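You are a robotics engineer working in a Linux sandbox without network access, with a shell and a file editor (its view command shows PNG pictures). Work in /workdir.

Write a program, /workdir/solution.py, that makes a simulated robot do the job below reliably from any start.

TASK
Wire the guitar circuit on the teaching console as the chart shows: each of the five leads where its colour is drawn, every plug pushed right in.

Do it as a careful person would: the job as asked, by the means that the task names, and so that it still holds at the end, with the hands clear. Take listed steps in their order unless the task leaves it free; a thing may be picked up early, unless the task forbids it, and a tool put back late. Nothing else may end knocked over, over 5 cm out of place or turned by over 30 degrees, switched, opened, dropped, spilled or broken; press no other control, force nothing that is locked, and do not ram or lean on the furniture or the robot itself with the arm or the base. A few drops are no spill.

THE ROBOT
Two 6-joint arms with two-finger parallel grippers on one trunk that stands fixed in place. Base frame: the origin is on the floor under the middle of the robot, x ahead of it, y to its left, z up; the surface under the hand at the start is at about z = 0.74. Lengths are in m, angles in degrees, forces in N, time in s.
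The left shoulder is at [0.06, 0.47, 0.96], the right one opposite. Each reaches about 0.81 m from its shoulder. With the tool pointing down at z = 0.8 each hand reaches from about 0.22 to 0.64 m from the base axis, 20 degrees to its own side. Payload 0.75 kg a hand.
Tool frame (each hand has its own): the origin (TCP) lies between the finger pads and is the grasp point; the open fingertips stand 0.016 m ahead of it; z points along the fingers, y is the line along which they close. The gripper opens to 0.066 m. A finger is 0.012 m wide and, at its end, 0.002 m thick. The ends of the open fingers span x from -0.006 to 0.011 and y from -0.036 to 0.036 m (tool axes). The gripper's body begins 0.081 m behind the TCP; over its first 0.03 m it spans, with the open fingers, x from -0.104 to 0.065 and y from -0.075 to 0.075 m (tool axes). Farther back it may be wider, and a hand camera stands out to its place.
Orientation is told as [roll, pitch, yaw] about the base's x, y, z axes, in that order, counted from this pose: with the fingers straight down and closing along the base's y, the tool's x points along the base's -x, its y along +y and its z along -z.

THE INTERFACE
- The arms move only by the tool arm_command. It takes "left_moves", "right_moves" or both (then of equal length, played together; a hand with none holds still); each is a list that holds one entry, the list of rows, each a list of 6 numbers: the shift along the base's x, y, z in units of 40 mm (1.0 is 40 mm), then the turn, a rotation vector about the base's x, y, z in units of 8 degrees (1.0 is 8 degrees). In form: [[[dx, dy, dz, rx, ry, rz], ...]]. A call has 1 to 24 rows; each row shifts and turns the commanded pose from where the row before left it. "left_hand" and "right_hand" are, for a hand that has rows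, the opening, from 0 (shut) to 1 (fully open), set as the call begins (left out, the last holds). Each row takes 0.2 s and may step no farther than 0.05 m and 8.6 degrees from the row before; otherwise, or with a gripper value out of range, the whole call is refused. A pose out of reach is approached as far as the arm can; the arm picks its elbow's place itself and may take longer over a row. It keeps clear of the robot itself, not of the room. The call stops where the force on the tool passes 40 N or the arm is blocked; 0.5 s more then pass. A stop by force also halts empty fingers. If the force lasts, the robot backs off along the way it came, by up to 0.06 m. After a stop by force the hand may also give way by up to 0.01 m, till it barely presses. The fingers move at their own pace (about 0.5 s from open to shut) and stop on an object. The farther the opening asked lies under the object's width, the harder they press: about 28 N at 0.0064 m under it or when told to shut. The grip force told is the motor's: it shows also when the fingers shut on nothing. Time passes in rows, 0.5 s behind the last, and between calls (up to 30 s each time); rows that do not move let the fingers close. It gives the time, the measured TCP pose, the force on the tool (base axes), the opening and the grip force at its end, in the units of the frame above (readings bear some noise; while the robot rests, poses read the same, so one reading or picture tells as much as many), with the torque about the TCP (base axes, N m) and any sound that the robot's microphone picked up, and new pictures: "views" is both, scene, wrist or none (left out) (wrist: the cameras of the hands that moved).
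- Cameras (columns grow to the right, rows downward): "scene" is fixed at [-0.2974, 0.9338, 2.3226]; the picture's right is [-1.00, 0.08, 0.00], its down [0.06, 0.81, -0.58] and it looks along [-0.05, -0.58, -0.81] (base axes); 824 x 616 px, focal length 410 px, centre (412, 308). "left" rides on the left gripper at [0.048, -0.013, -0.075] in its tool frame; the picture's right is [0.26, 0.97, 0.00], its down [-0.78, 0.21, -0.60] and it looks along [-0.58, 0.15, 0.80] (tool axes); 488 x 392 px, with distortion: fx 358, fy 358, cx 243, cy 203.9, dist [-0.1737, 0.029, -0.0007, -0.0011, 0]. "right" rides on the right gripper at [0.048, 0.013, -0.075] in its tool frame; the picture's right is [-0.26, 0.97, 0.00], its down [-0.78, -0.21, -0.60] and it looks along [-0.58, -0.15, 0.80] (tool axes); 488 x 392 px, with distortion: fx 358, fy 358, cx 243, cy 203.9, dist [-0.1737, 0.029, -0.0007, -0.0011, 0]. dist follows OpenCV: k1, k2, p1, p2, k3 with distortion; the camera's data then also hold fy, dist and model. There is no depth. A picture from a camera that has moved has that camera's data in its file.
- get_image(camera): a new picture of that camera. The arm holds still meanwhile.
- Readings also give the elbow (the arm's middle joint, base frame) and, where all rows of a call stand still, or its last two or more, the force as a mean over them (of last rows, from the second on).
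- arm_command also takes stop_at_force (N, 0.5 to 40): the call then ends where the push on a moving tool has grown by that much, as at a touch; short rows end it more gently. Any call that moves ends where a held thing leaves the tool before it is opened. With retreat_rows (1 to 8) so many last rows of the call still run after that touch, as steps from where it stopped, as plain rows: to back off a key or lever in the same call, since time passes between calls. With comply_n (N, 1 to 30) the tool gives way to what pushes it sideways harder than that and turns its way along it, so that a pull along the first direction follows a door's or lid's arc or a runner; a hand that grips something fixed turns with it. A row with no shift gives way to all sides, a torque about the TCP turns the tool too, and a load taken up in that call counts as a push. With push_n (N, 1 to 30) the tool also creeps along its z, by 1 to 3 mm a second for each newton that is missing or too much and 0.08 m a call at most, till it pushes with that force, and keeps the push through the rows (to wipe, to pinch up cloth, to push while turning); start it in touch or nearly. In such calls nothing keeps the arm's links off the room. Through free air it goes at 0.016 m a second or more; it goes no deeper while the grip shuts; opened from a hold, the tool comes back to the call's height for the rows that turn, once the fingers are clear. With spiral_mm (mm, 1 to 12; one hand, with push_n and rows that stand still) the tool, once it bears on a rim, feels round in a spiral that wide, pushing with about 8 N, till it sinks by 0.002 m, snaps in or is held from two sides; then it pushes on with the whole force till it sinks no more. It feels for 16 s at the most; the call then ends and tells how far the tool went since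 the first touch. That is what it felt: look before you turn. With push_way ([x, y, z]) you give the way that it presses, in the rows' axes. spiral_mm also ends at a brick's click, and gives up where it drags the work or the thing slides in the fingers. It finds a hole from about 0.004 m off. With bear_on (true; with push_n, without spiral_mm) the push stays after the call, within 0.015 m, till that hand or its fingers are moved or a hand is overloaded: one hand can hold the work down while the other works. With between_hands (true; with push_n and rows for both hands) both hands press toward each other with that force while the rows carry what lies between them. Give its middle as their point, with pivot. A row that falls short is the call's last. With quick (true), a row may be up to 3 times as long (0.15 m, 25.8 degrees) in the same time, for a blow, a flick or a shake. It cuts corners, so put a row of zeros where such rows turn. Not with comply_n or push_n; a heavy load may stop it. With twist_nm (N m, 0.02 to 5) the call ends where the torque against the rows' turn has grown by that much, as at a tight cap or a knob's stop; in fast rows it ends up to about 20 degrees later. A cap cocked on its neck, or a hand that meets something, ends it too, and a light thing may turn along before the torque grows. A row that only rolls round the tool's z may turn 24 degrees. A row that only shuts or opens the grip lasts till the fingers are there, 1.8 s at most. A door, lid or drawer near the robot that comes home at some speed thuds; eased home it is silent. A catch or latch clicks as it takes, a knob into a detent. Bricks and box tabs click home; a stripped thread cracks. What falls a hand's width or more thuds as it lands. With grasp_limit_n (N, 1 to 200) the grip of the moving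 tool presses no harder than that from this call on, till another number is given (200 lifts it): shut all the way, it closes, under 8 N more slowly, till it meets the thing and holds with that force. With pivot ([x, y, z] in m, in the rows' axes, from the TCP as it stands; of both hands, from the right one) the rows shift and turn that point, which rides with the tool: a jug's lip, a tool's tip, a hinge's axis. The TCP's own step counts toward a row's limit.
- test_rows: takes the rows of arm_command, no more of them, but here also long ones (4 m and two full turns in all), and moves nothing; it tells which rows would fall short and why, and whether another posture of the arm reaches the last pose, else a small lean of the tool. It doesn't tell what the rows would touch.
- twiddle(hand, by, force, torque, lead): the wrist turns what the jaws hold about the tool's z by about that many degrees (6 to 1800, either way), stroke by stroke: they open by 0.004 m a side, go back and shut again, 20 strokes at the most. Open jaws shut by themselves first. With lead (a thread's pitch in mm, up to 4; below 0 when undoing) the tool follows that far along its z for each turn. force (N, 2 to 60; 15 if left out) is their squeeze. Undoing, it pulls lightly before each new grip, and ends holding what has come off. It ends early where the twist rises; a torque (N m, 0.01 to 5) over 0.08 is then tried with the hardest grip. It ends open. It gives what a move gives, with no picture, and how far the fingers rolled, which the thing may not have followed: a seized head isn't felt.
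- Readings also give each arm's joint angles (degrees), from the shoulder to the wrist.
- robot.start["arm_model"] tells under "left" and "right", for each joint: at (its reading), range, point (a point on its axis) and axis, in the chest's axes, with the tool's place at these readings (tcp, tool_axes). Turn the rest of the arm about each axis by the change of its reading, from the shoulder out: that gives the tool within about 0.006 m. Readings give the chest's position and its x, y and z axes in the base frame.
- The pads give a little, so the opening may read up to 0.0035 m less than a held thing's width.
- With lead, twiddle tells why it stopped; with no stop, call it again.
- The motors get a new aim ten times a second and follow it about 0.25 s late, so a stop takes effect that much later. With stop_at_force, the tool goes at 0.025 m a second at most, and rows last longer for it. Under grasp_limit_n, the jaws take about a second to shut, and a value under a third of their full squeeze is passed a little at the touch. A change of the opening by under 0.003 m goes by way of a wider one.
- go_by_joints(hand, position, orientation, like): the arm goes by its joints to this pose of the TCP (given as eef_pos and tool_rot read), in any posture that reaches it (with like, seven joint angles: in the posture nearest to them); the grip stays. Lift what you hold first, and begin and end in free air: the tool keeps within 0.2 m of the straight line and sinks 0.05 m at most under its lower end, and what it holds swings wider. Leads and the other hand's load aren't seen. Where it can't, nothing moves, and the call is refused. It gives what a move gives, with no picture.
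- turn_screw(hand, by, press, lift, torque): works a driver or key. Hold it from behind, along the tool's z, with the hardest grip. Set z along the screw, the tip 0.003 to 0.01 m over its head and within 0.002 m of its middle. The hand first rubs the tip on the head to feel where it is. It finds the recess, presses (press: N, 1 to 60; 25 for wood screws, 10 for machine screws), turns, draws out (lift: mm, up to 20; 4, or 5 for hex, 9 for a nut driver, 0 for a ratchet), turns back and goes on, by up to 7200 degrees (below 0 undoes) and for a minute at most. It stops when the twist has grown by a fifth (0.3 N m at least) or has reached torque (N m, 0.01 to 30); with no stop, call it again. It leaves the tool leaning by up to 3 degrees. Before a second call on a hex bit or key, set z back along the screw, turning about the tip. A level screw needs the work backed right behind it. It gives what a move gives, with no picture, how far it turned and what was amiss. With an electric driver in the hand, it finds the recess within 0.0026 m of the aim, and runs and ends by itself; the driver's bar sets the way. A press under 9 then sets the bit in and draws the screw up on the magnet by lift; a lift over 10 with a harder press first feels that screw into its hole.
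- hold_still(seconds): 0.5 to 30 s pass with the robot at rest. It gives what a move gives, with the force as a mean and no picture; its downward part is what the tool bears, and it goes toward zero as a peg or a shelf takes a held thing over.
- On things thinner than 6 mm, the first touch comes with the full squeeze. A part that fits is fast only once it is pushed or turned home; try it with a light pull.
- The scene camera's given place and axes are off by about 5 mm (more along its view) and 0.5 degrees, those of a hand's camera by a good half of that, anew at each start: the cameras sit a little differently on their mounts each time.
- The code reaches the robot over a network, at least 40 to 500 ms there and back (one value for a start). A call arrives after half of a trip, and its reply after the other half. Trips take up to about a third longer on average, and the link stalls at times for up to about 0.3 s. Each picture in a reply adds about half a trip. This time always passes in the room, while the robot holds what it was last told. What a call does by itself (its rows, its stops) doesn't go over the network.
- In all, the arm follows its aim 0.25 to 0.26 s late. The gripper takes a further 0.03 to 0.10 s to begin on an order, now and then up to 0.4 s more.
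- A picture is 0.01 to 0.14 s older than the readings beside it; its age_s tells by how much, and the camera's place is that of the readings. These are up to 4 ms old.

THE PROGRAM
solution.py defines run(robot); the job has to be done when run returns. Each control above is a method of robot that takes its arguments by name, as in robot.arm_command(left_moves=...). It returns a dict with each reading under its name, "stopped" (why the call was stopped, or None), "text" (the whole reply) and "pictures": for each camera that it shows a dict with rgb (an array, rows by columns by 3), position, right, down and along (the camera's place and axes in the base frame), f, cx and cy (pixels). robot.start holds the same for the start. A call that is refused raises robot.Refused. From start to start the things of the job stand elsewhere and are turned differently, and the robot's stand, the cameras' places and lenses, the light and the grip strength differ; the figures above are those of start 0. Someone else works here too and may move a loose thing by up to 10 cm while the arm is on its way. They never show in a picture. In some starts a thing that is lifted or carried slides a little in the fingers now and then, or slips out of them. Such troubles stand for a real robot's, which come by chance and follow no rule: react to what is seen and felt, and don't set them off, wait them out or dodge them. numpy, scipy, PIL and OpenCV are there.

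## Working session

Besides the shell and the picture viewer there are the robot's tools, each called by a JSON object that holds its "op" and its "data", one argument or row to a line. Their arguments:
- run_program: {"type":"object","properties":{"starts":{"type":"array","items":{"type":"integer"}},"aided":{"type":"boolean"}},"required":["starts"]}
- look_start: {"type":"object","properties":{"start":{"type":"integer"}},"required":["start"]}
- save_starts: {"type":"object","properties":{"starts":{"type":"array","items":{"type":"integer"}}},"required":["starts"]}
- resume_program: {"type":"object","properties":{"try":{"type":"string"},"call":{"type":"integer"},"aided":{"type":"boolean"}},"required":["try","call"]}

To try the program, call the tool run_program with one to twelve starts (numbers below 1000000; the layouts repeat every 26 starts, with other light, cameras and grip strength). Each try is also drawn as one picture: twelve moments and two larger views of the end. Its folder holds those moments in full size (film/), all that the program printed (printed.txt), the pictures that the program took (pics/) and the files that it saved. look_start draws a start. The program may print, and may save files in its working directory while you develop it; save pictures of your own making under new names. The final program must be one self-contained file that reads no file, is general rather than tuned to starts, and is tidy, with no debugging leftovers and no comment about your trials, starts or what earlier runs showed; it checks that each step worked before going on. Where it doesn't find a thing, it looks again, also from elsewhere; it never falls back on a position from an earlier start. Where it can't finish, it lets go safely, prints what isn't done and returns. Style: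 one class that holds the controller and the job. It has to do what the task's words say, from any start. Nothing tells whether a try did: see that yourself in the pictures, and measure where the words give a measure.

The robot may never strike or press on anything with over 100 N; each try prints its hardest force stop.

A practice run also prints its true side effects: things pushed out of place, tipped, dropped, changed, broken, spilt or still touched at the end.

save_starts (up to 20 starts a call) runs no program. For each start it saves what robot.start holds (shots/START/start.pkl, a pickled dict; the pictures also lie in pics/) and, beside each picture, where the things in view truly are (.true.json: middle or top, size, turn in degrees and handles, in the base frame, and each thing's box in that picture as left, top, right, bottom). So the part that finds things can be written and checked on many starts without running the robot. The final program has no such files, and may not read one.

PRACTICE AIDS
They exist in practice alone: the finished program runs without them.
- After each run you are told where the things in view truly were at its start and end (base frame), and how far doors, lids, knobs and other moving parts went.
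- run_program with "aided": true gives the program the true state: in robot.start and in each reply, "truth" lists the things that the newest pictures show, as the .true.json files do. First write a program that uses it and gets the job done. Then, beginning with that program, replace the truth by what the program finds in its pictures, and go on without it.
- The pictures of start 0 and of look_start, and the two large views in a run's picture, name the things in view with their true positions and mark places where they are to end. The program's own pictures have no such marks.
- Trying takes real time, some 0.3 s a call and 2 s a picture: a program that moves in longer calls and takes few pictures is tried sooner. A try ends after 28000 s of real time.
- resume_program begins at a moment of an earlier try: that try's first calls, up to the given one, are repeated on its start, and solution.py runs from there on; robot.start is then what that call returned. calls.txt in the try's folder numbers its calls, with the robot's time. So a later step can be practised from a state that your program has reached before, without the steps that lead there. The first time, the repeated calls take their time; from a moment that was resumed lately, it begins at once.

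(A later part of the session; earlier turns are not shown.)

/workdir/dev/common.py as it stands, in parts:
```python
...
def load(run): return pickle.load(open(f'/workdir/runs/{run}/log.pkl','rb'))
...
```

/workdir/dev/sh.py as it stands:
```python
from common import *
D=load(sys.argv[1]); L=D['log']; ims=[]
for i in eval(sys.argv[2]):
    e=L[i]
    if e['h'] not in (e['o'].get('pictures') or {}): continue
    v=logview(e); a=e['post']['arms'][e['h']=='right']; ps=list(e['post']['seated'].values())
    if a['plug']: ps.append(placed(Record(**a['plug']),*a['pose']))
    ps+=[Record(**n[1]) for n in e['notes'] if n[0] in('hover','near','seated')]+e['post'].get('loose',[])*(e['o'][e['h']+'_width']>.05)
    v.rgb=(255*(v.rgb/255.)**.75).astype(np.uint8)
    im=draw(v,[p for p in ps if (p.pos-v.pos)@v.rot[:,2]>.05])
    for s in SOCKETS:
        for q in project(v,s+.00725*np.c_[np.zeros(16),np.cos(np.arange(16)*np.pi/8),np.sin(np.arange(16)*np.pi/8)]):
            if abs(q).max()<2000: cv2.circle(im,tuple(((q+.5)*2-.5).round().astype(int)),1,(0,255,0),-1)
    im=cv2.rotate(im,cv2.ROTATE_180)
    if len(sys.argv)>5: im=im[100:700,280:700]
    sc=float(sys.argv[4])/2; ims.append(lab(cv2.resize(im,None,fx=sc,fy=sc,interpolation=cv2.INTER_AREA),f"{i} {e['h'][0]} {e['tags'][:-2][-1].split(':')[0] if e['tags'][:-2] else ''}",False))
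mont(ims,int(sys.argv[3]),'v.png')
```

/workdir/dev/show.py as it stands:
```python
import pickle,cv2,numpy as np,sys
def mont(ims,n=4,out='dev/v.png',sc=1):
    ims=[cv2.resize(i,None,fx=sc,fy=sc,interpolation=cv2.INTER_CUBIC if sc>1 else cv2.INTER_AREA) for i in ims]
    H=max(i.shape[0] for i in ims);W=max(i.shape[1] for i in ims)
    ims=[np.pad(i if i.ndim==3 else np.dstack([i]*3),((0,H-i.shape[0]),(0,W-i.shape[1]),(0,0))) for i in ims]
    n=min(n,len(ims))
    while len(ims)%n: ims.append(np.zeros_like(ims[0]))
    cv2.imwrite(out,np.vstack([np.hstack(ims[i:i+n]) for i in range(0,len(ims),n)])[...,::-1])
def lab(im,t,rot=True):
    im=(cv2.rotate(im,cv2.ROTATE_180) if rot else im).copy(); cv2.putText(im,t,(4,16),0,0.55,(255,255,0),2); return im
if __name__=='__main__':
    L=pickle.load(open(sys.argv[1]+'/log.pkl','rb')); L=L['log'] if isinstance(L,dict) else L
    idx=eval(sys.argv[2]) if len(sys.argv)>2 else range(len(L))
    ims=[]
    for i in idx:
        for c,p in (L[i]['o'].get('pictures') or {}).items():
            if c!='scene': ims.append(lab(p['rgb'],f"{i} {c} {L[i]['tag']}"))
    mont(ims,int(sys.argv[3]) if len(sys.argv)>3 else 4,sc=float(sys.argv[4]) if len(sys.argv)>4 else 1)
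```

View /workdir/dev/v.png

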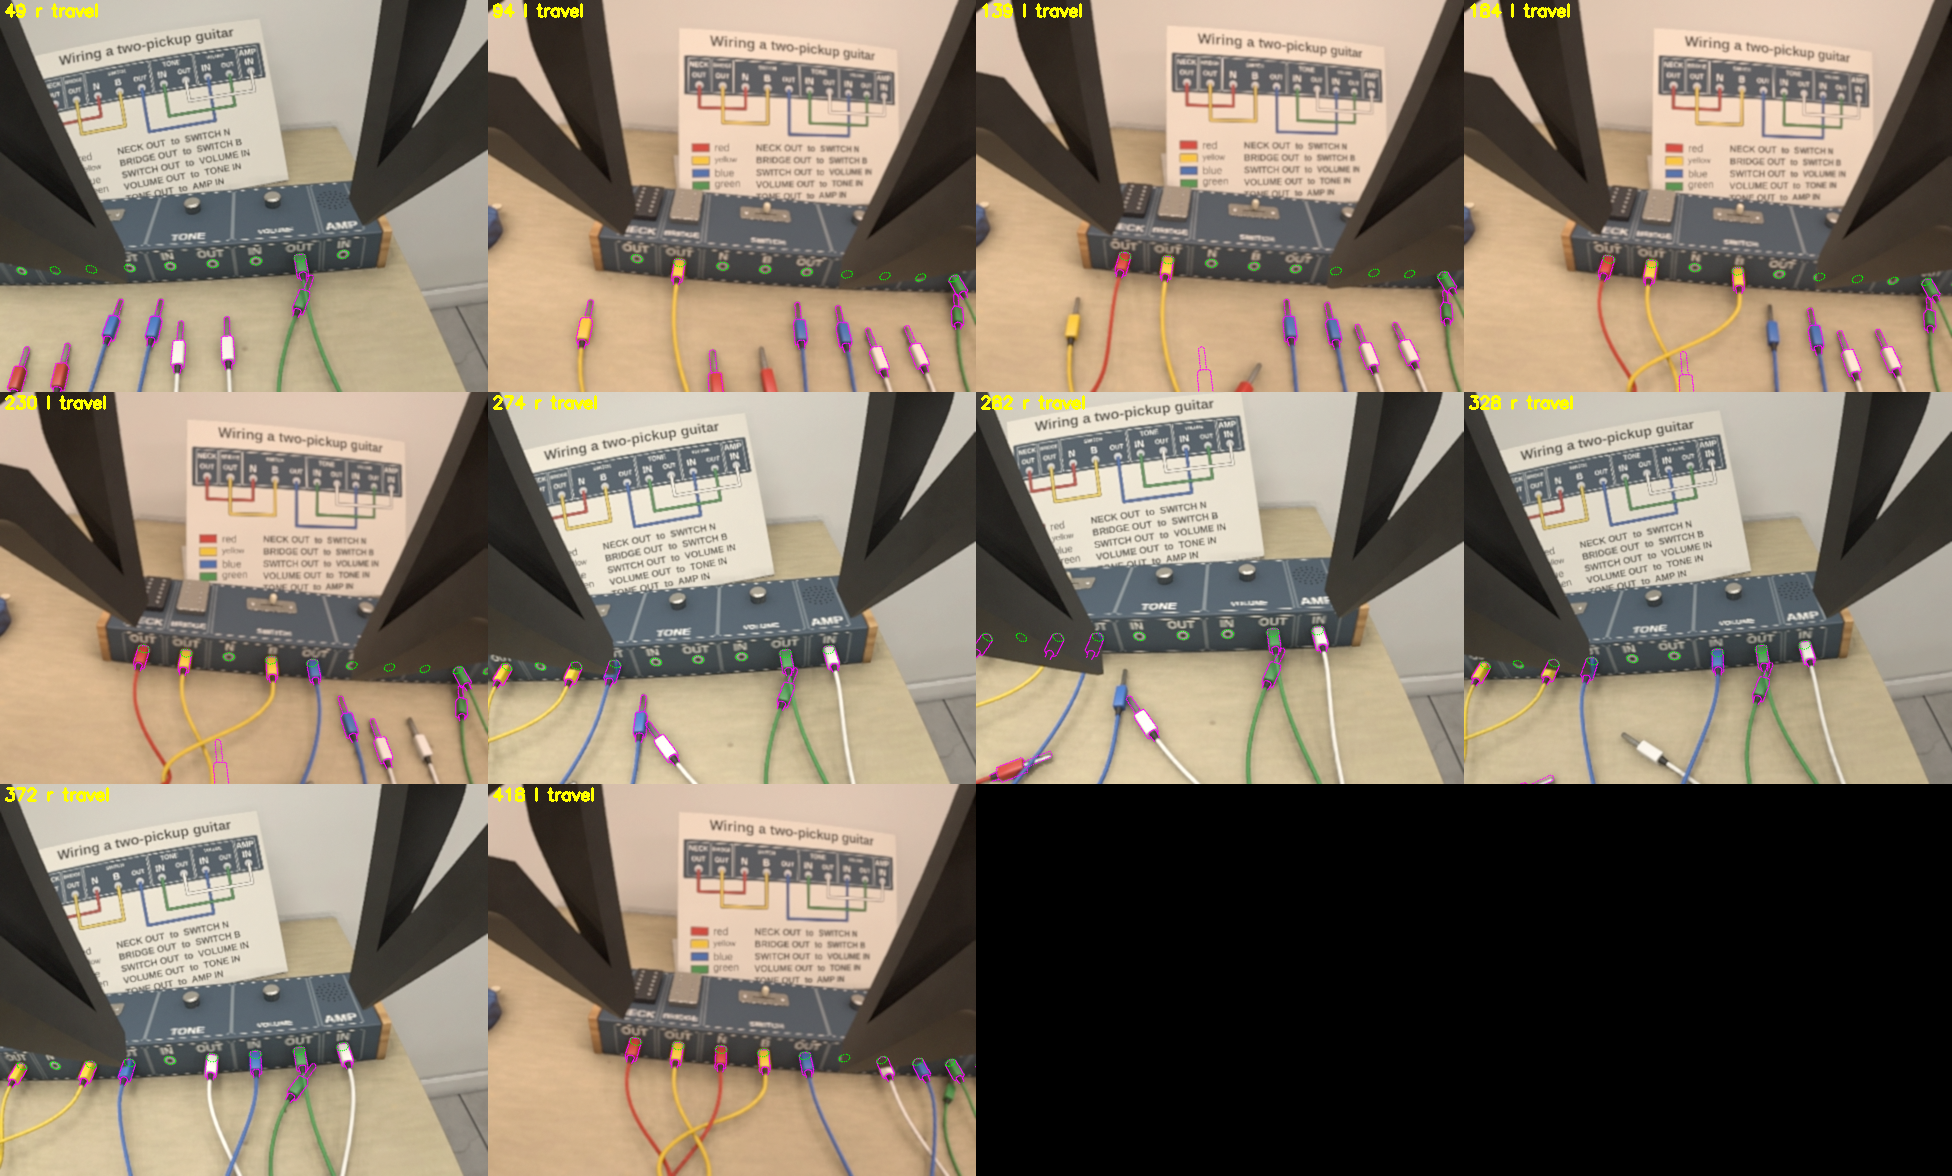

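```bash
cd /workdir/dev; python3 lg.py 022_start0 "list(range(419,470))+list(range(552,580))+list(range(610,628))" | cut -c1-210; python3 sh.py 022_start0 "[420,421,426,430,431,438,439,445,446,450,452,455]" 4 1.0
```

```text
419 l travel/park [ 4. -2.  1.] 66.1    | 
420 r pick/travel [-6. -8.  0.] 38.0    | hover green [ -34.15 -187.13    6.36] r[  1.4   -0.9  -36.97] b0.95 s0.66
421 r wire/pick [-6. -6.  2.] 38.0    | near green [ -33.97 -187.48    5.87] r[  0.25  -1.1  -37.08] b0.98 s0.80
422 r wire/pick [-5. -4.  2.] 38.0    | 
423 r wire/pick [-7. -7.  5.] 37.9    | grasp [0.9 0.3 1.2]
424 r wire/pick [-12.  -6.  12.] 14.1    | 
425 r wire/recover [-6. -4.  5.] 23.9    | 
426 r recover/let_go [ 6.  7. -4.] 23.4    | 
427 r look_from/travel [ 1. -1. -4.] 65.9    | 
428 r look_from/travel [2. 2. 3.] 65.9    | 
429 r pick/travel [-6. -6.  2.] 38.0    | hover green [ -36.56 -187.08    6.44] r[  1.62  -1.09 -31.84] b0.94 s0.74
430 r wire/pick [-4. -3.  2.] 38.0    | near green [ -35.77 -187.47    5.79] r[  1.32  -1.47 -32.44] b0.99 s0.77
431 r wire/pick [-6. -6.  3.] 38.0    | 
432 r wire/pick [-8. -7.  4.] 37.9    | grasp [0.3 1.2 1.5]
433 r wire/pick [-12.  -7.  11.] 14.5    | 
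434 r wire/recover [-7. -7.  4.] 23.9    | 
435 r recover/let_go [ 5.  5. -3.] 23.3    | 
436 r look_from/travel [-0. -1. -4.] 65.8    | 
437 r pick/travel [-6. -7.  1.] 26.1    | hover green [ -37.53 -186.72    6.45] r[ -0.82  -0.49 -30.08] b0.99 s0.71
438 r wire/pick [-10.  -6.   5.] 26.2    | near green [ -36.85 -187.47    5.69] r[ -1.97  -0.48 -30.03] b0.99 s0.73
439 r wire/pick [-8. -6. 10.] 26.2    | 
440 r wire/pick [-8. -4. 17.] 26.2    | grasp [2.1 2.5 7.3]
441 r wire/pick [-12.  -7.  19.] 14.0    | 
442 r wire/recover [-0. -0.  2.] 22.7    | 
443 r recover/let_go [ 7.  7. -3.] 22.7    | 
444 r look_from/travel [ 0. -1. -5.] 65.7    | 
445 r pick/travel [-6. -7.  2.] 37.9    | hover green [ -36.41 -184.71    6.47] r[  1.19  -1.19 -32.82] b0.68 s0.70
446 r wire/pick [-6. -5.  2.] 37.9    | near green [ -36.1  -184.93    6.16] r[  0.07  -1.08 -33.14] b0.73 s0.74
447 r wire/pick [-3. -2.  2.] 37.9    | 
448 r wire/pick [-6. -3.  4.] 37.9    | grasp [-1.1 -0.3  1. ]
449 r wire/pick [-9. -5.  8.] 13.0   T[ 509. -150.  747.] -25 90 | 
450 r lift/bring_tip [ 4.  6. -5.] 12.3 pop  T[ 453. -151.  751.] -20 91 | 
451 r lift/bring_tip [ 4.  5. -4.] 12.3   T[ 449. -148.  798.] -21 91 | held green [ 2.28 -0.51 10.18] r[ -1.79 -10.66   3.28] b0.71 s0.83 True
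452 r plug_in/bring_tip [-3. -6.  2.] 12.3   T[444.  16. 785.] 1 80 | 
453 r approach/bring_tip [-7. -9. -0.] 12.3   T[465.  13. 780.] 0 80 | held green [ 2.78 -0.41 13.6 ] r[ 0.08 -2.89  1.65] b0.74 s0.84 True ; tip [-39.5   2.6   2.3] [-2.5  7.4  3.1]
454 r approach/bring_tip [2. 3. 2.] 12.3   T[482.  11. 776.] 0 88 | held green [ 1.86 -0.31 11.35] r[ -0.47 -11.04   1.33] b0.54 s0.79 True ; tip [-22.5  -4.2  11.4] [ 0.1 -8.  -2.4]
455 r approach/bring_tip [-8. -9.  1.] 12.3   T[486.  14. 769.] -1 80 | held green [ 2.95 -0.57 13.34] r[ 0.92 -2.98  1.83] b0.81 s0.85 True ; tip [-19.    1.9  -8.3] [-1.1  8.1  1.8]
456 r approach/bring_tip [ 8.  9. -4.] 12.2   T[500.  14. 771.] 0 88 | held green [ 2.45 -0.36 11.61] r[-0.09 -8.11  1.73] b0.69 s0.82 True ; tip [-5.1 -0.8  3.8] [ 0.6 -4.6 -1.4]
457 r plug_in/enter [ 4.  7. -3.] 12.2   T[500.  14. 772.] 0 88 | enter [-5.  -0.1  4.8] [ 0.7 -4.8 -1.4] 0.0
458 r plug_in/enter [ 3.  4. -2.] 12.2   T[502.  15. 773.] 1 89 | enter [-3.4  0.5  6.4] [ 1.  -5.4 -1.5] 0.0
459 r plug_in/enter [ 3.  4. -2.] 12.2   T[502.  16. 774.] 1 89 | enter [-2.7  1.7  7.2] [ 1.3 -5.6 -1.4] 0.0
460 r plug_in/enter [ 3.  5. -1.] 12.2   T[502.  17. 774.] 1 89 | enter [-2.7  2.3  7. ] [ 1.6 -5.9 -1.3] 0.0
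461 r plug_in/enter [ 2.  6. -0.] 12.2   T[503.  16. 772.] 1 89 | enter [-1.7  1.6  5.8] [ 2.  -6.1 -1.2] 0.0
462 r plug_in/enter [3. 3. 1.] 12.2   T[506.  16. 773.] 1 90 | enter [0.5 1.5 7.1] [ 2.4 -6.6 -1.2] 0.0
463 r wire/plug_in [ 5.  6. -2.] 12.2   T[494.  11. 758.] 1 89 | 
464 r approach/bring_tip [-2. -2. -4.] 12.2   T[475.  11. 767.] 0 83 | held green [ 2.28 -0.36 11.18] r[ 0.66 -9.56  1.05] b0.74 s0.82 True ; tip [-29.4  -2.8  -1.8] [-1.2 -0.7 -0. ]
465 r approach/bring_tip [-7. -8.  1.] 12.2   T[490.  15. 774.] 0 82 | held green [ 2.51 -0.24 11.01] r[ 0.47 -9.26  0.78] b0.73 s0.81 True ; tip [-14.6   2.    4.6] [ 0.1 -0.   0.6]
466 r approach/bring_tip [ -8. -10.   1.] 12.2   T[496.  14. 770.] -1 82 | held green [ 2.78 -0.34 11.09] r[ 1.32 -7.97  0.91] b0.78 s0.81 True ; tip [-9.3  0.1 -0.3] [-0.7  1.2 -0.1]
467 r plug_in/enter [-7. -9.  0.] 12.2   T[497.  13. 771.] -1 82 | enter [-7.6 -0.9 -0.1] [-0.7  1.2 -0.3] 0.0
468 r plug_in/enter [-8. -8.  1.] 12.2   T[499.  14. 771.] -1 82 | enter [-6.1  0.5 -0.2] [-0.6  1.2 -0.4] 0.0
469 r plug_in/enter [-9. -9.  1.] 12.2   T[500.  14. 769.] -1 82 | enter [-4.6  0.5 -1.4] [-0.7  1.2 -0.3] 0.0
552 r plug_in/enter [-3.  2.  0.] 12.2   T[506.  13. 771.] 1 84 | enter [ 1.3  0.9 -1.1] [0.1 2.  1. ] 5.3
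553 r wire/plug_in [ 9.  9. -4.] 12.2   T[499.   1. 753.] 0 83 | 
554 r lift/bring_tip [ 7.  8. -4.] 12.2   T[453.   1. 761.] 0 84 | 
555 r lift/bring_tip [ 6.  8. -4.] 12.2   T[449.   2. 798.] 0 83 | held green [ 2.72 -0.23 13.78] r[-0.51 -3.43  0.36] b0.64 s0.88 True
556 r lay_down/bring_tip [ -6. -11.   0.] 12.2   T[422.  -3. 799.] -1 88 | 
557 r lay_down/bring_tip [-6. -9.  2.] 12.2   T[424.   1. 747.] -1 88 | 
558 r recover/lay_down [-5. -8.  2.] 22.9    | 
559 r lay_down/let_go [ 6.  9. -4.] 22.9    | 
560 r look_from/travel [ 1. -0. -4.] 65.6    | 
561 r travel/park [5. 4. 2.] 65.6    | 
562 l pick/travel [-3.  9.  1.] 26.1    | hover green [-122.    -38.2     6.51] r[ 1.08 -1.07 -1.65] b0.58 s0.63
563 l wire/pick [-5.  8.  2.] 26.1    | near green [-122.32  -38.15    6.02] r[ 0.31  0.25 -2.77] b0.57 s0.72
564 l wire/pick [-5.  8.  3.] 26.1    | 
565 l wire/pick [-5.  7.  6.] 26.0    | grasp [ 0.2 -0.9  2.2]
566 l wire/pick [-3.  3.  6.] 12.7   T[426.   0. 747.] -4 90 | 
567 l lift/bring_tip [-1.  1. -4.] 12.8   T[424.   1. 795.] -4 90 | held green [ 4.93  0.72 12.55] r[ 1.27 -0.32  0.49] b0.71 s0.86 True
568 l plug_in/bring_tip [ 6. -9. -3.] 12.9   T[452.  12. 799.] 0 90 | 
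569 l approach/bring_tip [-6.  6.  1.] 12.9   T[465.  13. 786.] 0 89 | held green [ 4.79  0.92 12.08] r[ 0.32 -0.39  0.23] b0.73 s0.86 True ; tip [-39.8   1.8  13.5] [0.5 0.1 0.7]
570 l approach/bring_tip [-5.  6.  2.] 12.9   T[479.  12. 776.] 0 89 | held green [ 4.8   0.83 11.97] r[ 1.86 -2.51  0.22] b0.74 s0.88 True ; tip [-25.5  -0.3   5.2] [-1.4 -2.2  0. ]
571 l approach/bring_tip [-8.  8.  1.] 12.9   T[488.  11. 772.] 0 87 | held green [ 4.64  0.82 12.49] r[ 1.33 -1.41  0.45] b0.73 s0.85 True ; tip [-16.2  -1.9  -1.1] [ 0.3  1.4 -0.7]
572 l approach/bring_tip [-7.  7.  3.] 12.9   T[496.  12. 773.] 0 88 | held green [ 5.04  0.63 11.45] r[0.84 0.35 0.25] b0.75 s0.88 True ; tip [-9.1 -0.4 -0.1] [ 0.6  2.  -0.1]
573 l plug_in/enter [-7.  7.  2.] 12.9   T[498.  13. 773.] 0 88 | enter [-7.   1.   0.1] [ 0.7  1.9 -0. ] 0.0
574 l plug_in/enter [-8.  8.  2.] 12.9   T[500.  11. 774.] 0 88 | enter [-5.3 -1.6  1.2] [ 0.4  1.7 -0.2] 0.0
575 l plug_in/enter [-1. -1.  0.] 13.0   T[501.  11. 775.] 0 89 | enter [-3.9 -1.5  1.7] [ 0.2  1.6 -0.1] 0.0
576 l plug_in/enter [ 0. -2.  2.] 12.8   T[503.  11. 775.] 0 89 | enter [-1.7 -1.   2.1] [-0.1  1.3 -0.2] 0.0
577 l plug_in/enter [ 0. -2.  2.] 12.9   T[505.  12. 775.] 0 88 | enter [-0.8 -0.1  2. ] [-0.1  1.3 -0.1] 0.0
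578 l plug_in/enter [ 1. -1.  2.] 12.8   T[505.  13. 772.] 0 88 | enter [ 0.3  0.8 -0.6] [-0.2  1.4 -0.1] 0.0
579 l plug_in/enter [-6.  7.  2.] 13.2   T[506.  15. 769.] 0 88 | enter [ 0.3  2.6 -4. ] [ 0.2  1.6 -0. ] 1.0
610 l plug_in/push_home [-20.   7.   4.] 12.4   T[526.  12. 771.] 1 92 | push [20.6  0.  -0.6] [-0.1  0.2  0.2] False
611 l plug_in/push_home [-19.  10.   0.] 12.3   T[529.  12. 772.] 0 90 | push [24.3  0.8  0.5] [-0.3 -0.2  0.2] False
612 l plug_in/push_home [-26.  15.   3.] 12.3   T[532.  12. 772.] 1 90 | push [26.7  0.3  0.6] [-0.4 -0.2  0.3] False
613 l plug_in/push_home [-33.  20.   6.] 12.0   T[532.  12. 772.] 1 90 | push [27.   0.1  0.1] [0.1 0.4 0.2] False
614 l plug_in/push_home [-16.  -2.   7.] 11.9   T[532.  12. 772.] 1 91 | push [26.9 -0.4 -0.6] [-0.   0.2 -0.3] False
615 l plug_in/push_home [-22.   7.   3.] 11.9   T[532.  12. 771.] 1 91 | push [26.9  0.  -0.6] [-0.2  0.2  0.2] False
616 l plug_in/push_home [-28.  16.   1.] 11.9   T[532.  12. 771.] 1 91 | push [26.8  0.1 -0.5] [-0.   0.2  0.2] False
617 l plug_in/push_home [-1.  0.  4.] 11.9  stopped in row 2 (left hand): the force on the tool passed its limit at 40 N (the readings are from after the stop); the commanded pose is now the measured one T[532.
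618 l lift/bring_tip [ 6. -9. -4.] 11.9   T[458.  13. 768.] 0 89 | 
619 l lift/bring_tip [-1.  1. -4.] 11.9   T[457.  11. 791.] 0 89 | held green [ 1.19  0.   19.85] r[ 0.09 -1.29  1.48] b0.68 s0.87 True
620 l lay_down/bring_tip [-5.  9.  1.] 11.8   T[447.  19. 802.] 0 90 | 
621 l lay_down/bring_tip [-4.  7.  3.] 11.8   T[449.  19. 748.] 0 90 | 
622 l recover/lay_down [-4.  8.  3.] 23.0    | 
623 l lay_down/let_go [ 5. -9. -3.] 23.0    | 
624 l look_from/travel [ 3. -6.  2.] 66.1    | 
625 l pick/travel [-8. 10. -0.] 26.0    | 
626 l pick/travel [-7.  9.  1.] 26.0    | 
627 l wire/recover [-6.  8.  1.] 32.1    | 
```

View /workdir/dev/v.png

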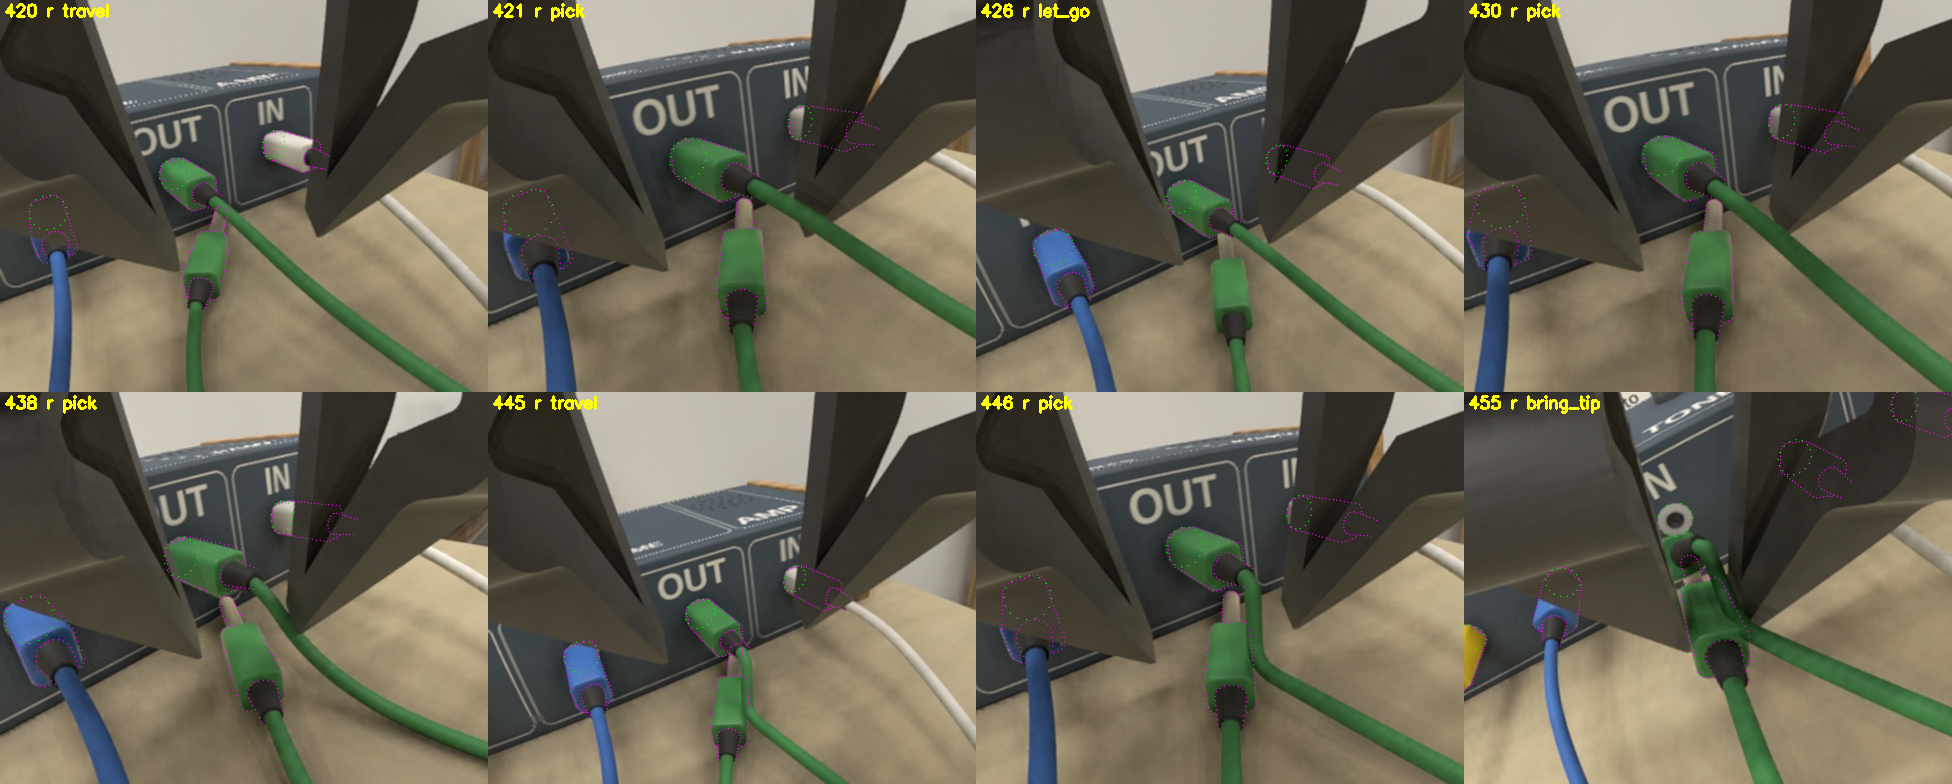

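```bash
cd /workdir/dev; python3 - <<'E'
from common import *
for r in ('022_start5','022_start1'):
    L=load(r)['log']; print([i for i,e in enumerate(L) if any(t.startswith('survey') for t in e['tags']) and e['o'].get('pictures')])
E
python3 lg.py 022_start5 "list(range(140,182))" | cut -c1-200; python3 lg.py 022_start1 "list(range(190,204))+list(range(243,299))" | cut -c1-200
```

```text
[1, 3, 49, 93, 139]
[1, 3, 51, 97, 144, 189, 197, 242, 288, 289, 291, 293, 295, 297]
140 r pick/travel [-4. -5.  3.] 25.9    | hover red [-109.61   83.59    6.41] r[ 0.39 -0.34 17.03] b0.90 s0.65
141 r wire/pick [-5. -5.  4.] 25.9    | near red [-108.76   83.66    5.55] r[-1.62 -1.17 17.25] b0.98 s0.69
142 r wire/pick [-4. -6.  3.] 25.9    | 
143 r wire/pick [-8. -8.  6.] 26.0    | grasp [0.3 1.2 1.8]
144 r wire/pick [-3. -5.  5.] 11.7   T[441. -73. 747.] 17 90 | 
145 r lift/bring_tip [-0. -1. -4.] 11.7   T[440. -74. 795.] 17 90 | held red [ 4.48 -0.41 14.27] r[ 0.28 -0.94 -0.39] b0.90 s0.90 True
146 r plug_in/bring_tip [-5. -8.  3.] 11.7   T[448.  85. 798.] 0 89 | 
147 r approach/bring_tip [-5. -8.  3.] 11.7   T[462.  87. 785.] 0 89 | held red [ 4.42 -0.36 14.18] r[ 0.   -1.06 -0.33] b0.88 s0.91 True ; tip [-40.6   0.6  11.7] [ 0.4 -0.3 -0.1]
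148 r approach/bring_tip [ -5. -10.   3.] 11.7   T[478.  88. 779.] 0 89 | held red [ 4.37 -0.35 14.08] r[-0.09 -1.76 -0.36] b0.89 s0.90 True ; tip [-24.8   1.4   5.6] [ 0.5 -0.8  0.1]
149 r approach/bring_tip [ -8. -10.   3.] 11.7   T[488.  87. 773.] -1 88 | held red [ 4.51 -0.36 13.92] r[ 0.23 -1.11 -0.25] b0.90 s0.91 True ; tip [-15.5   0.3  -0.7] [-0.3  0.9  0.1]
150 r approach/bring_tip [-7. -8.  3.] 11.6   T[495.  86. 773.] 0 88 | held red [ 4.44 -0.38 14.02] r[ 0.31 -1.37 -0.23] b0.90 s0.90 True ; tip [-7.8 -0.6 -0.3] [-0.3  0.1 -0.2]
151 r plug_in/enter [ -8. -10.   2.] 11.6   T[497.  87. 774.] 0 89 | enter [-5.9  0.7  0.6] [-0.1 -0.1 -0.1] 0.0
152 r plug_in/enter [ -8. -10.   4.] 11.6   T[499.  86. 774.] 0 89 | enter [-4.  -0.4  0.8] [-0.1 -0.2 -0.1] 0.0
153 r plug_in/enter [ -8. -11.   3.] 11.6   T[500.  87. 774.] 0 89 | enter [-3.1  0.5  0.8] [-0.  -0.2 -0. ] 0.0
154 r plug_in/enter [ -8. -11.   2.] 11.6   T[502.  87. 773.] 0 89 | enter [-1.2  0.2 -0.1] [-0.  -0.2 -0.1] 0.0
155 r plug_in/enter [ -8. -11.   3.] 11.6   T[503.  88. 773.] 0 89 | enter [-0.3  0.8 -0.5] [ 0.  -0.2 -0.1] 0.3
156 r plug_in/enter [ -8. -10.   3.] 11.6   T[504.  87. 773.] 0 89 | enter [ 1.5  0.2 -0. ] [ 0.  -0.2 -0. ] 0.0
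157 r plug_in/enter [ -9. -11.   3.] 11.6   T[506.  87. 773.] 0 89 | enter [ 3.   0.2 -0.1] [-0.  -0.3 -0. ] 0.0
158 r plug_in/enter [ -8. -11.   2.] 11.6   T[507.  87. 773.] 0 89 | enter [ 4.7 -0.3 -0.4] [-0.  -0.3 -0.1] 0.0
159 r plug_in/enter [ -9. -11.   2.] 11.6   T[509.  87. 773.] 0 89 | enter [ 5.7  0.3 -0.2] [ 0.  -0.2  0. ] 0.6
160 r plug_in/enter [-10. -11.   2.] 11.6   T[510.  87. 773.] 0 89 | enter [ 7.3  0.6 -0.4] [ 0.  -0.2  0. ] 0.6
161 r plug_in/push_home [ -9. -11.   2.] 11.6   T[512.  87. 773.] 0 89 | push [ 9.5  0.6 -0.4] [ 0.  -0.2 -0.1] False
162 r plug_in/push_home [ -9. -12.   3.] 11.6   T[515.  87. 773.] 0 89 | push [11.9  0.5 -0.5] [ 0.  -0.2  0. ] False
163 r plug_in/push_home [-11. -12.   3.] 11.6   T[515.  87. 773.] 0 89 | push [12.4  0.7 -0.5] [ 0.  -0.2  0.1] False
164 r plug_in/push_home [-13. -15.   4.] 11.6   T[517.  87. 773.] -1 88 | push [14.1  0.8 -0.7] [-0.1  0.3 -0.2] False
165 r plug_in/push_home [-14. -14.   5.] 11.6   T[518.  87. 773.] -1 88 | push [15.1  0.8 -0.6] [-0.1  0.3  0.2] False
166 r plug_in/push_home [-13. -13.   2.] 11.6   T[519.  87. 773.] 0 88 | push [16.5  0.6 -0.7] [-0.   0.3  0.4] False
167 r plug_in/push_home [-12.  -8.   4.] 11.6   T[521.  87. 773.] 0 88 | push [17.6  0.7 -0.8] [-0.2 -0.   0.4] False
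168 r plug_in/push_home [-13. -12.   4.] 11.6   T[522.  87. 773.] -1 88 | push [19.4  0.7 -1. ] [0.1 0.1 0.1] False
169 r plug_in/push_home [-20. -18.   5.] 11.6   T[523.  88. 773.] -1 88 | push [20.6  1.2 -1.2] [ 0.   0.4 -0.2] False
170 r plug_in/push_home [-8.  0. -0.] 11.6   T[524.  88. 773.] -1 88 | push [21.4  1.  -1.1] [ 0.1  0.3 -0.1] False
171 r plug_in/push_home [-22. -19.   5.] 11.6   T[526.  88. 772.] -1 89 | push [23.   1.9 -1.7] [ 0.1 -0.  -0.2] False
172 r plug_in/push_home [-18. -13.   4.] 11.6   T[526.  88. 772.] -1 89 | push [23.2  1.9 -1.8] [-0.1  0.   0.3] False
173 r plug_in/push_home [-23. -19.   5.] 11.6   T[526.  88. 772.] -1 89 | push [23.5  2.  -1.9] [-0.3  0.3  0.3] False
174 r plug_in/push_home [-15.  -8.   2.] 11.6   T[527.  88. 772.] -1 90 | push [24.4  1.8 -1.5] [-0.3  0.1  0.5] False
175 r plug_in/push_home [-21. -14.   3.] 11.6   T[529.  88. 772.] -1 89 | push [26.2  1.9 -1.6] [-0.   0.1  0.1] False
176 r plug_in/push_home [-19. -13.   1.] 11.6   T[531.  88. 772.] -1 89 | push [28.1  1.7 -1.8] [0.3 0.1 0.1] False
177 r plug_in/push_home [-21. -14.   2.] 11.6 snap  T[535.  88. 772.] -1 90 | push [31.9  1.8 -1.7] [ 0.4 -0.2  0.2] True
178 r plug_in/push_home [-21. -13.   2.] 11.6   T[535.  88. 772.] -1 90 | push [32.6  1.5 -1.9] [ 0.1 -0.1 -0. ] True
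179 r plug_in/push_home [-25. -17.   4.] 11.6   T[536.  88. 772.] -1 90 | push [33.6  1.7 -1.8] [-0.1  0.   0.1] True
180 r plug_in/push_home [-10. -11.   5.] 11.6  stopped in row 2 (right hand): the force on the tool passed its limit at 40 N (the readings are from after the stop); the commanded pose is now the measu
181 r lift/bring_tip [-18. -21.   4.] 11.7  stopped in row 4 (right hand): the force on the tool passed its limit at 43 N (the readings are from after the stop); the commanded pose is now the measured
190 r pick/travel [-3. -5.  2.] 25.6    | hover blue [-91.01  35.27   6.4 ] r[ 0.07 -0.38 16.09] b1.00 s0.75
191 r wire/pick [-4. -4.  2.] 25.6    | near blue [-90.13  35.17   5.84] r[-3.86 -1.32 16.26] b0.98 s0.71
192 r wire/pick [-4. -4.  3.] 25.6    | 
193 r wire/pick [-5. -6.  5.] 25.6    | grasp [ 0.3 -0.1  1.1]
194 r wire/pick [ 1. -1.  0.] 15.0  stopped in row 1 (right hand): the force on the tool passed its limit at 40 N (the readings are from after the stop); the commanded pose is now the measured one  | 
195 r wire/recover [-1. -2.  0.] 23.1    | 
196 r recover/let_go [ 3.  6. -4.] 23.2    | 
197 r look_from/travel [ 1.  2. -3.] 65.8    | 
198 r pick/travel [-3. -5.  2.] 25.8    | hover blue [-89.72  32.53   6.41] r[-0.06 -0.42 15.56] b0.98 s0.77
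199 r wire/pick [-3. -4.  2.] 25.8    | near blue [-88.95  32.56   5.85] r[-4.13 -1.29 15.6 ] b0.98 s0.69
200 r wire/pick [-4. -5.  3.] 25.8    | 
201 r wire/pick [-5. -6.  5.] 26.1    | grasp [ 0.5 -0.5  1.1]
202 r wire/pick [-2. -3.  3.] 12.0   T[ 410. -126.  747.] 16 90 | 
203 r lift/bring_tip [ 4.  6. -4.] 12.0   T[ 401. -126.  750.] 15 90 | 
243 r pick/travel [-5. -3.  2.] 25.6    | hover green [-101.54 -213.65    6.42] r[  0.09  -0.31 -77.83] b0.82 s0.53
244 r wire/pick [1. 1. 4.] 25.6    | near green [-101.91 -214.08    5.69] r[ -2.8    1.55 -78.09] b0.97 s0.61
245 r wire/pick [2. 1. 4.] 25.6    | 
246 r wire/pick [-8. -2.  6.] 25.1    | grasp [-0.2 -0.3 -0. ]
247 r wire/pick [-6. -3.  3.] 11.6   T[ 391. -382.  747.] -78 90 | 
248 r lift/bring_tip [ 0.  0. -5.] 11.6   T[ 391. -383.  798.] -78 90 | held green [ 1.31 -0.38 13.41] r[  0.69 -16.96  -0.27] b0.80 s0.86 True
249 r plug_in/bring_tip [ 6.  3. -2.] 11.6   T[ 401. -353.  803.] -1 90 | 
250 r approach/bring_tip [-5. -2.  2.] 11.6   T[ 411. -352.  783.] -1 89 | held green [ 1.38 -0.41 13.53] r[ -0.7  -17.35   0.5 ] b0.89 s0.85 True ; tip [-43.2  -0.4   9.6] [ 1.5 -0.1 -0.2]
251 r approach/bring_tip [-5. -2.  1.] 11.6   T[ 430. -352.  777.] -1 88 | held green [ 1.44 -0.45 13.37] r[  0.53 -17.21   0.14] b0.91 s0.83 True ; tip [-23.6   0.1   3.2] [-1.1  0.3 -0.5]
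252 r approach/bring_tip [-5. -1.  2.] 11.6   T[ 439. -353.  774.] 0 89 | held green [ 1.32 -0.43 13.39] r[  1.1  -18.01  -0.24] b0.93 s0.83 True ; tip [-15.2  -0.6   1.5] [-0.8 -1.2  0.3]
253 r approach/bring_tip [-6. -1.  2.] 11.6   T[ 446. -351.  774.] 0 88 | held green [ 1.47 -0.42 13.09] r[  0.67 -17.79  -0.02] b0.92 s0.77 True ; tip [-8.   1.7 -0.3] [0.7 0.5 0.3]
254 r plug_in/enter [-5. -3.  2.] 11.6   T[ 447. -352.  774.] 0 88 | enter [-7.1  0.5 -0.3] [0.8 0.6 0.2] 0.0
255 r plug_in/enter [-5. -2.  2.] 11.6   T[ 448. -353.  773.] 0 88 | enter [-5.9 -0.5 -0.5] [0.8 0.6 0.2] 0.0
256 r plug_in/enter [-6. -1.  1.] 11.6   T[ 450. -353.  774.] 0 88 | enter [-4.3 -0.4  0.2] [0.8 0.6 0.2] 0.0
257 r plug_in/enter [-6. -1.  1.] 11.6   T[ 451. -353.  774.] 0 88 | enter [-3.1 -0.6 -0.1] [0.8 0.6 0.2] 0.0
258 r plug_in/enter [-6. -2.  2.] 11.6   T[ 453. -352.  773.] 0 88 | enter [-1.4  0.  -0.7] [0.8 0.6 0.2] 0.0
259 r plug_in/enter [-6. -1.  1.] 11.6   T[ 454. -352.  774.] 0 88 | enter [ 0.3  0.2 -0.1] [0.8 0.6 0.2] 0.0
260 r plug_in/enter [-5. -1.  2.] 11.6   T[ 456. -352.  774.] 0 88 | enter [1.9 0.4 0.3] [0.8 0.6 0.2] 0.0
261 r plug_in/enter [-5. -2.  2.] 11.6   T[ 457. -352.  774.] 0 88 | enter [ 2.8 -0.  -0.4] [0.8 0.6 0.2] 0.3
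262 r plug_in/enter [-6. -1.  1.] 11.6   T[ 459. -352.  774.] 0 88 | enter [ 4.8  0.3 -0.5] [0.8 0.6 0.2] 0.0
263 r plug_in/enter [-7. -1.  1.] 11.6   T[ 461. -353.  774.] 0 87 | enter [ 6.4 -0.2 -0.4] [0.7 0.8 0.2] 0.0
264 r plug_in/enter [-8. -2.  1.] 11.6   T[ 463. -353.  773.] 0 88 | enter [ 9.2 -0.2 -0.8] [0.7 0.7 0.2] 0.0
265 r plug_in/push_home [-5. -0.  2.] 11.6   T[ 464. -353.  773.] 0 88 | push [10.3 -0.4 -0.9] [-0.1  0.4  0.1] False
266 r plug_in/push_home [-7. -0. -0.] 11.6   T[ 465. -353.  773.] 0 88 | push [11.2 -0.3 -0.6] [0.1 0.5 0.1] False
267 r plug_in/push_home [-9. -2.  4.] 11.6   T[ 467. -352.  773.] 0 88 | push [13.1 -0.5 -0.9] [-0.   0.  -0.4] False
268 r plug_in/push_home [-9. -2.  3.] 11.6   T[ 468. -352.  773.] 0 88 | push [13.5 -0.3 -0.8] [-0.  -0.  -0.1] False
269 r plug_in/push_home [-12.  -2.   1.] 11.6   T[ 469. -353.  773.] 0 88 | push [14.7 -0.3 -0.7] [-0.1  0.1  0.1] False
270 r plug_in/push_home [-12.  -2.   3.] 11.6   T[ 471. -353.  773.] 0 88 | push [17.  -0.3 -0.9] [-0.1  0.5  0.1] False
271 r plug_in/push_home [-9. -0.  1.] 11.6   T[ 472. -353.  773.] 0 88 | push [17.6 -0.2 -0.9] [-0.2  0.4  0.2] False
272 r plug_in/push_home [-16.  -4.   5.] 11.6   T[ 473. -352.  773.] 0 88 | push [19.2 -0.5 -1. ] [-0.1  0.2 -0.1] False
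273 r plug_in/push_home [-17.  -1.   3.] 11.6   T[ 473. -353.  773.] 0 88 | push [19.4 -0.4 -1. ] [0.1 0.4 0.2] False
274 r plug_in/push_home [-18.  -2.   2.] 11.6   T[ 473. -353.  773.] 0 88 | push [19.5 -0.5 -1.1] [0.  0.6 0.2] False
275 r plug_in/push_home [-19.   1.   4.] 11.6   T[ 474. -353.  773.] 0 88 | push [19.7 -0.4 -1.3] [0.  0.6 0.1] False
276 r plug_in/push_home [-20.   1.   2.] 11.6   T[ 475. -353.  773.] 0 88 | push [20.4 -0.4 -1.2] [-0.2  0.4 -0.1] False
277 r plug_in/push_home [-24.  -4.   3.] 11.6   T[ 475. -352.  773.] 0 88 | push [21.6 -0.6 -1.1] [-0.2  0.2 -0.3] False
278 r plug_in/push_home [-23.  -1.   2.] 11.6   T[ 476. -352.  773.] 0 88 | push [21.9 -0.4 -1.2] [ 0.   0.3 -0.1] False
279 r plug_in/push_home [-21.  -2.   0.] 11.6   T[ 479. -352.  773.] 0 88 | push [24.7 -0.5 -1. ] [-0.   0.2 -0.2] False
280 r plug_in/push_home [-21.  -2.  -0.] 11.6   T[ 480. -353.  773.] 0 88 | push [26.3 -0.2 -1.4] [0.2 0.1 0.2] False
281 r plug_in/push_home [-18.  -1.  -1.] 11.6 snap  T[ 485. -353.  772.] 0 89 | push [30.8 -0.3 -1.2] [ 0.1 -0.2  0. ] True
282 r plug_in/push_home [-21.  -1.   4.] 11.6   T[ 486. -353.  772.] 0 89 | push [32.  -0.3 -1.3] [ 0.  -0.4  0.2] True
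283 r plug_in/push_home [-26.  -2.   2.] 11.6   T[ 486. -353.  772.] 0 89 | push [32.1 -0.3 -1.8] [-0.2  0.2  0.2] True
284 r plug_in/push_home [-28.  -3.   5.] 11.6   T[ 486. -353.  772.] 0 89 | push [32.2 -0.4 -2.1] [-0.4  0.6  0. ] True
285 r wire/plug_in [-8. -1.  5.] 11.6   T[ 486. -353.  772.] 0 89 | 
286 r wire/plug_in [-0.  0. -0.] 22.8    | 
287 r plug_in/let_go [ 6.  1. -4.] 22.8    | seated green [ -13.86 -192.68   32.83] r[ 2.44 -0.73  0.02] b0.99 s0.85
288 r look_from/travel [ 1.  0. -4.] 65.9    | 
289 r look_from/travel [0. 0. 3.] 65.9    | 
290 r travel/park [-1.  0.  4.] 65.9    | 
291 l look_from/travel [-3.  8. -3.] 66.0    | 
292 l travel/park [ 6. -3.  1.] 66.0    | 
293 r look_from/travel [ 2.  2. -3.] 65.9    | 
294 r travel/park [-4. -3. -2.] 65.9    | 
295 l look_from/travel [-1.  7. -3.] 66.0    | 
296 l travel/park [ 6. -4.  1.] 66.0    | 
297 r look_from/travel [-3. -4. -1.] 65.9    | 
298 r travel/park [5. 3. 0.] 65.9    | 
```

```bash
cd /workdir/dev; python3 sh.py 022_start1 "[1,3,51,97,144,189,242,288,289,291,293,297]" 4 1.0; cp v.png v1.png; python3 sh.py 022_start5 "[1,3,49,93,139,145]" 3 1.0
```

```text
(no output)
```

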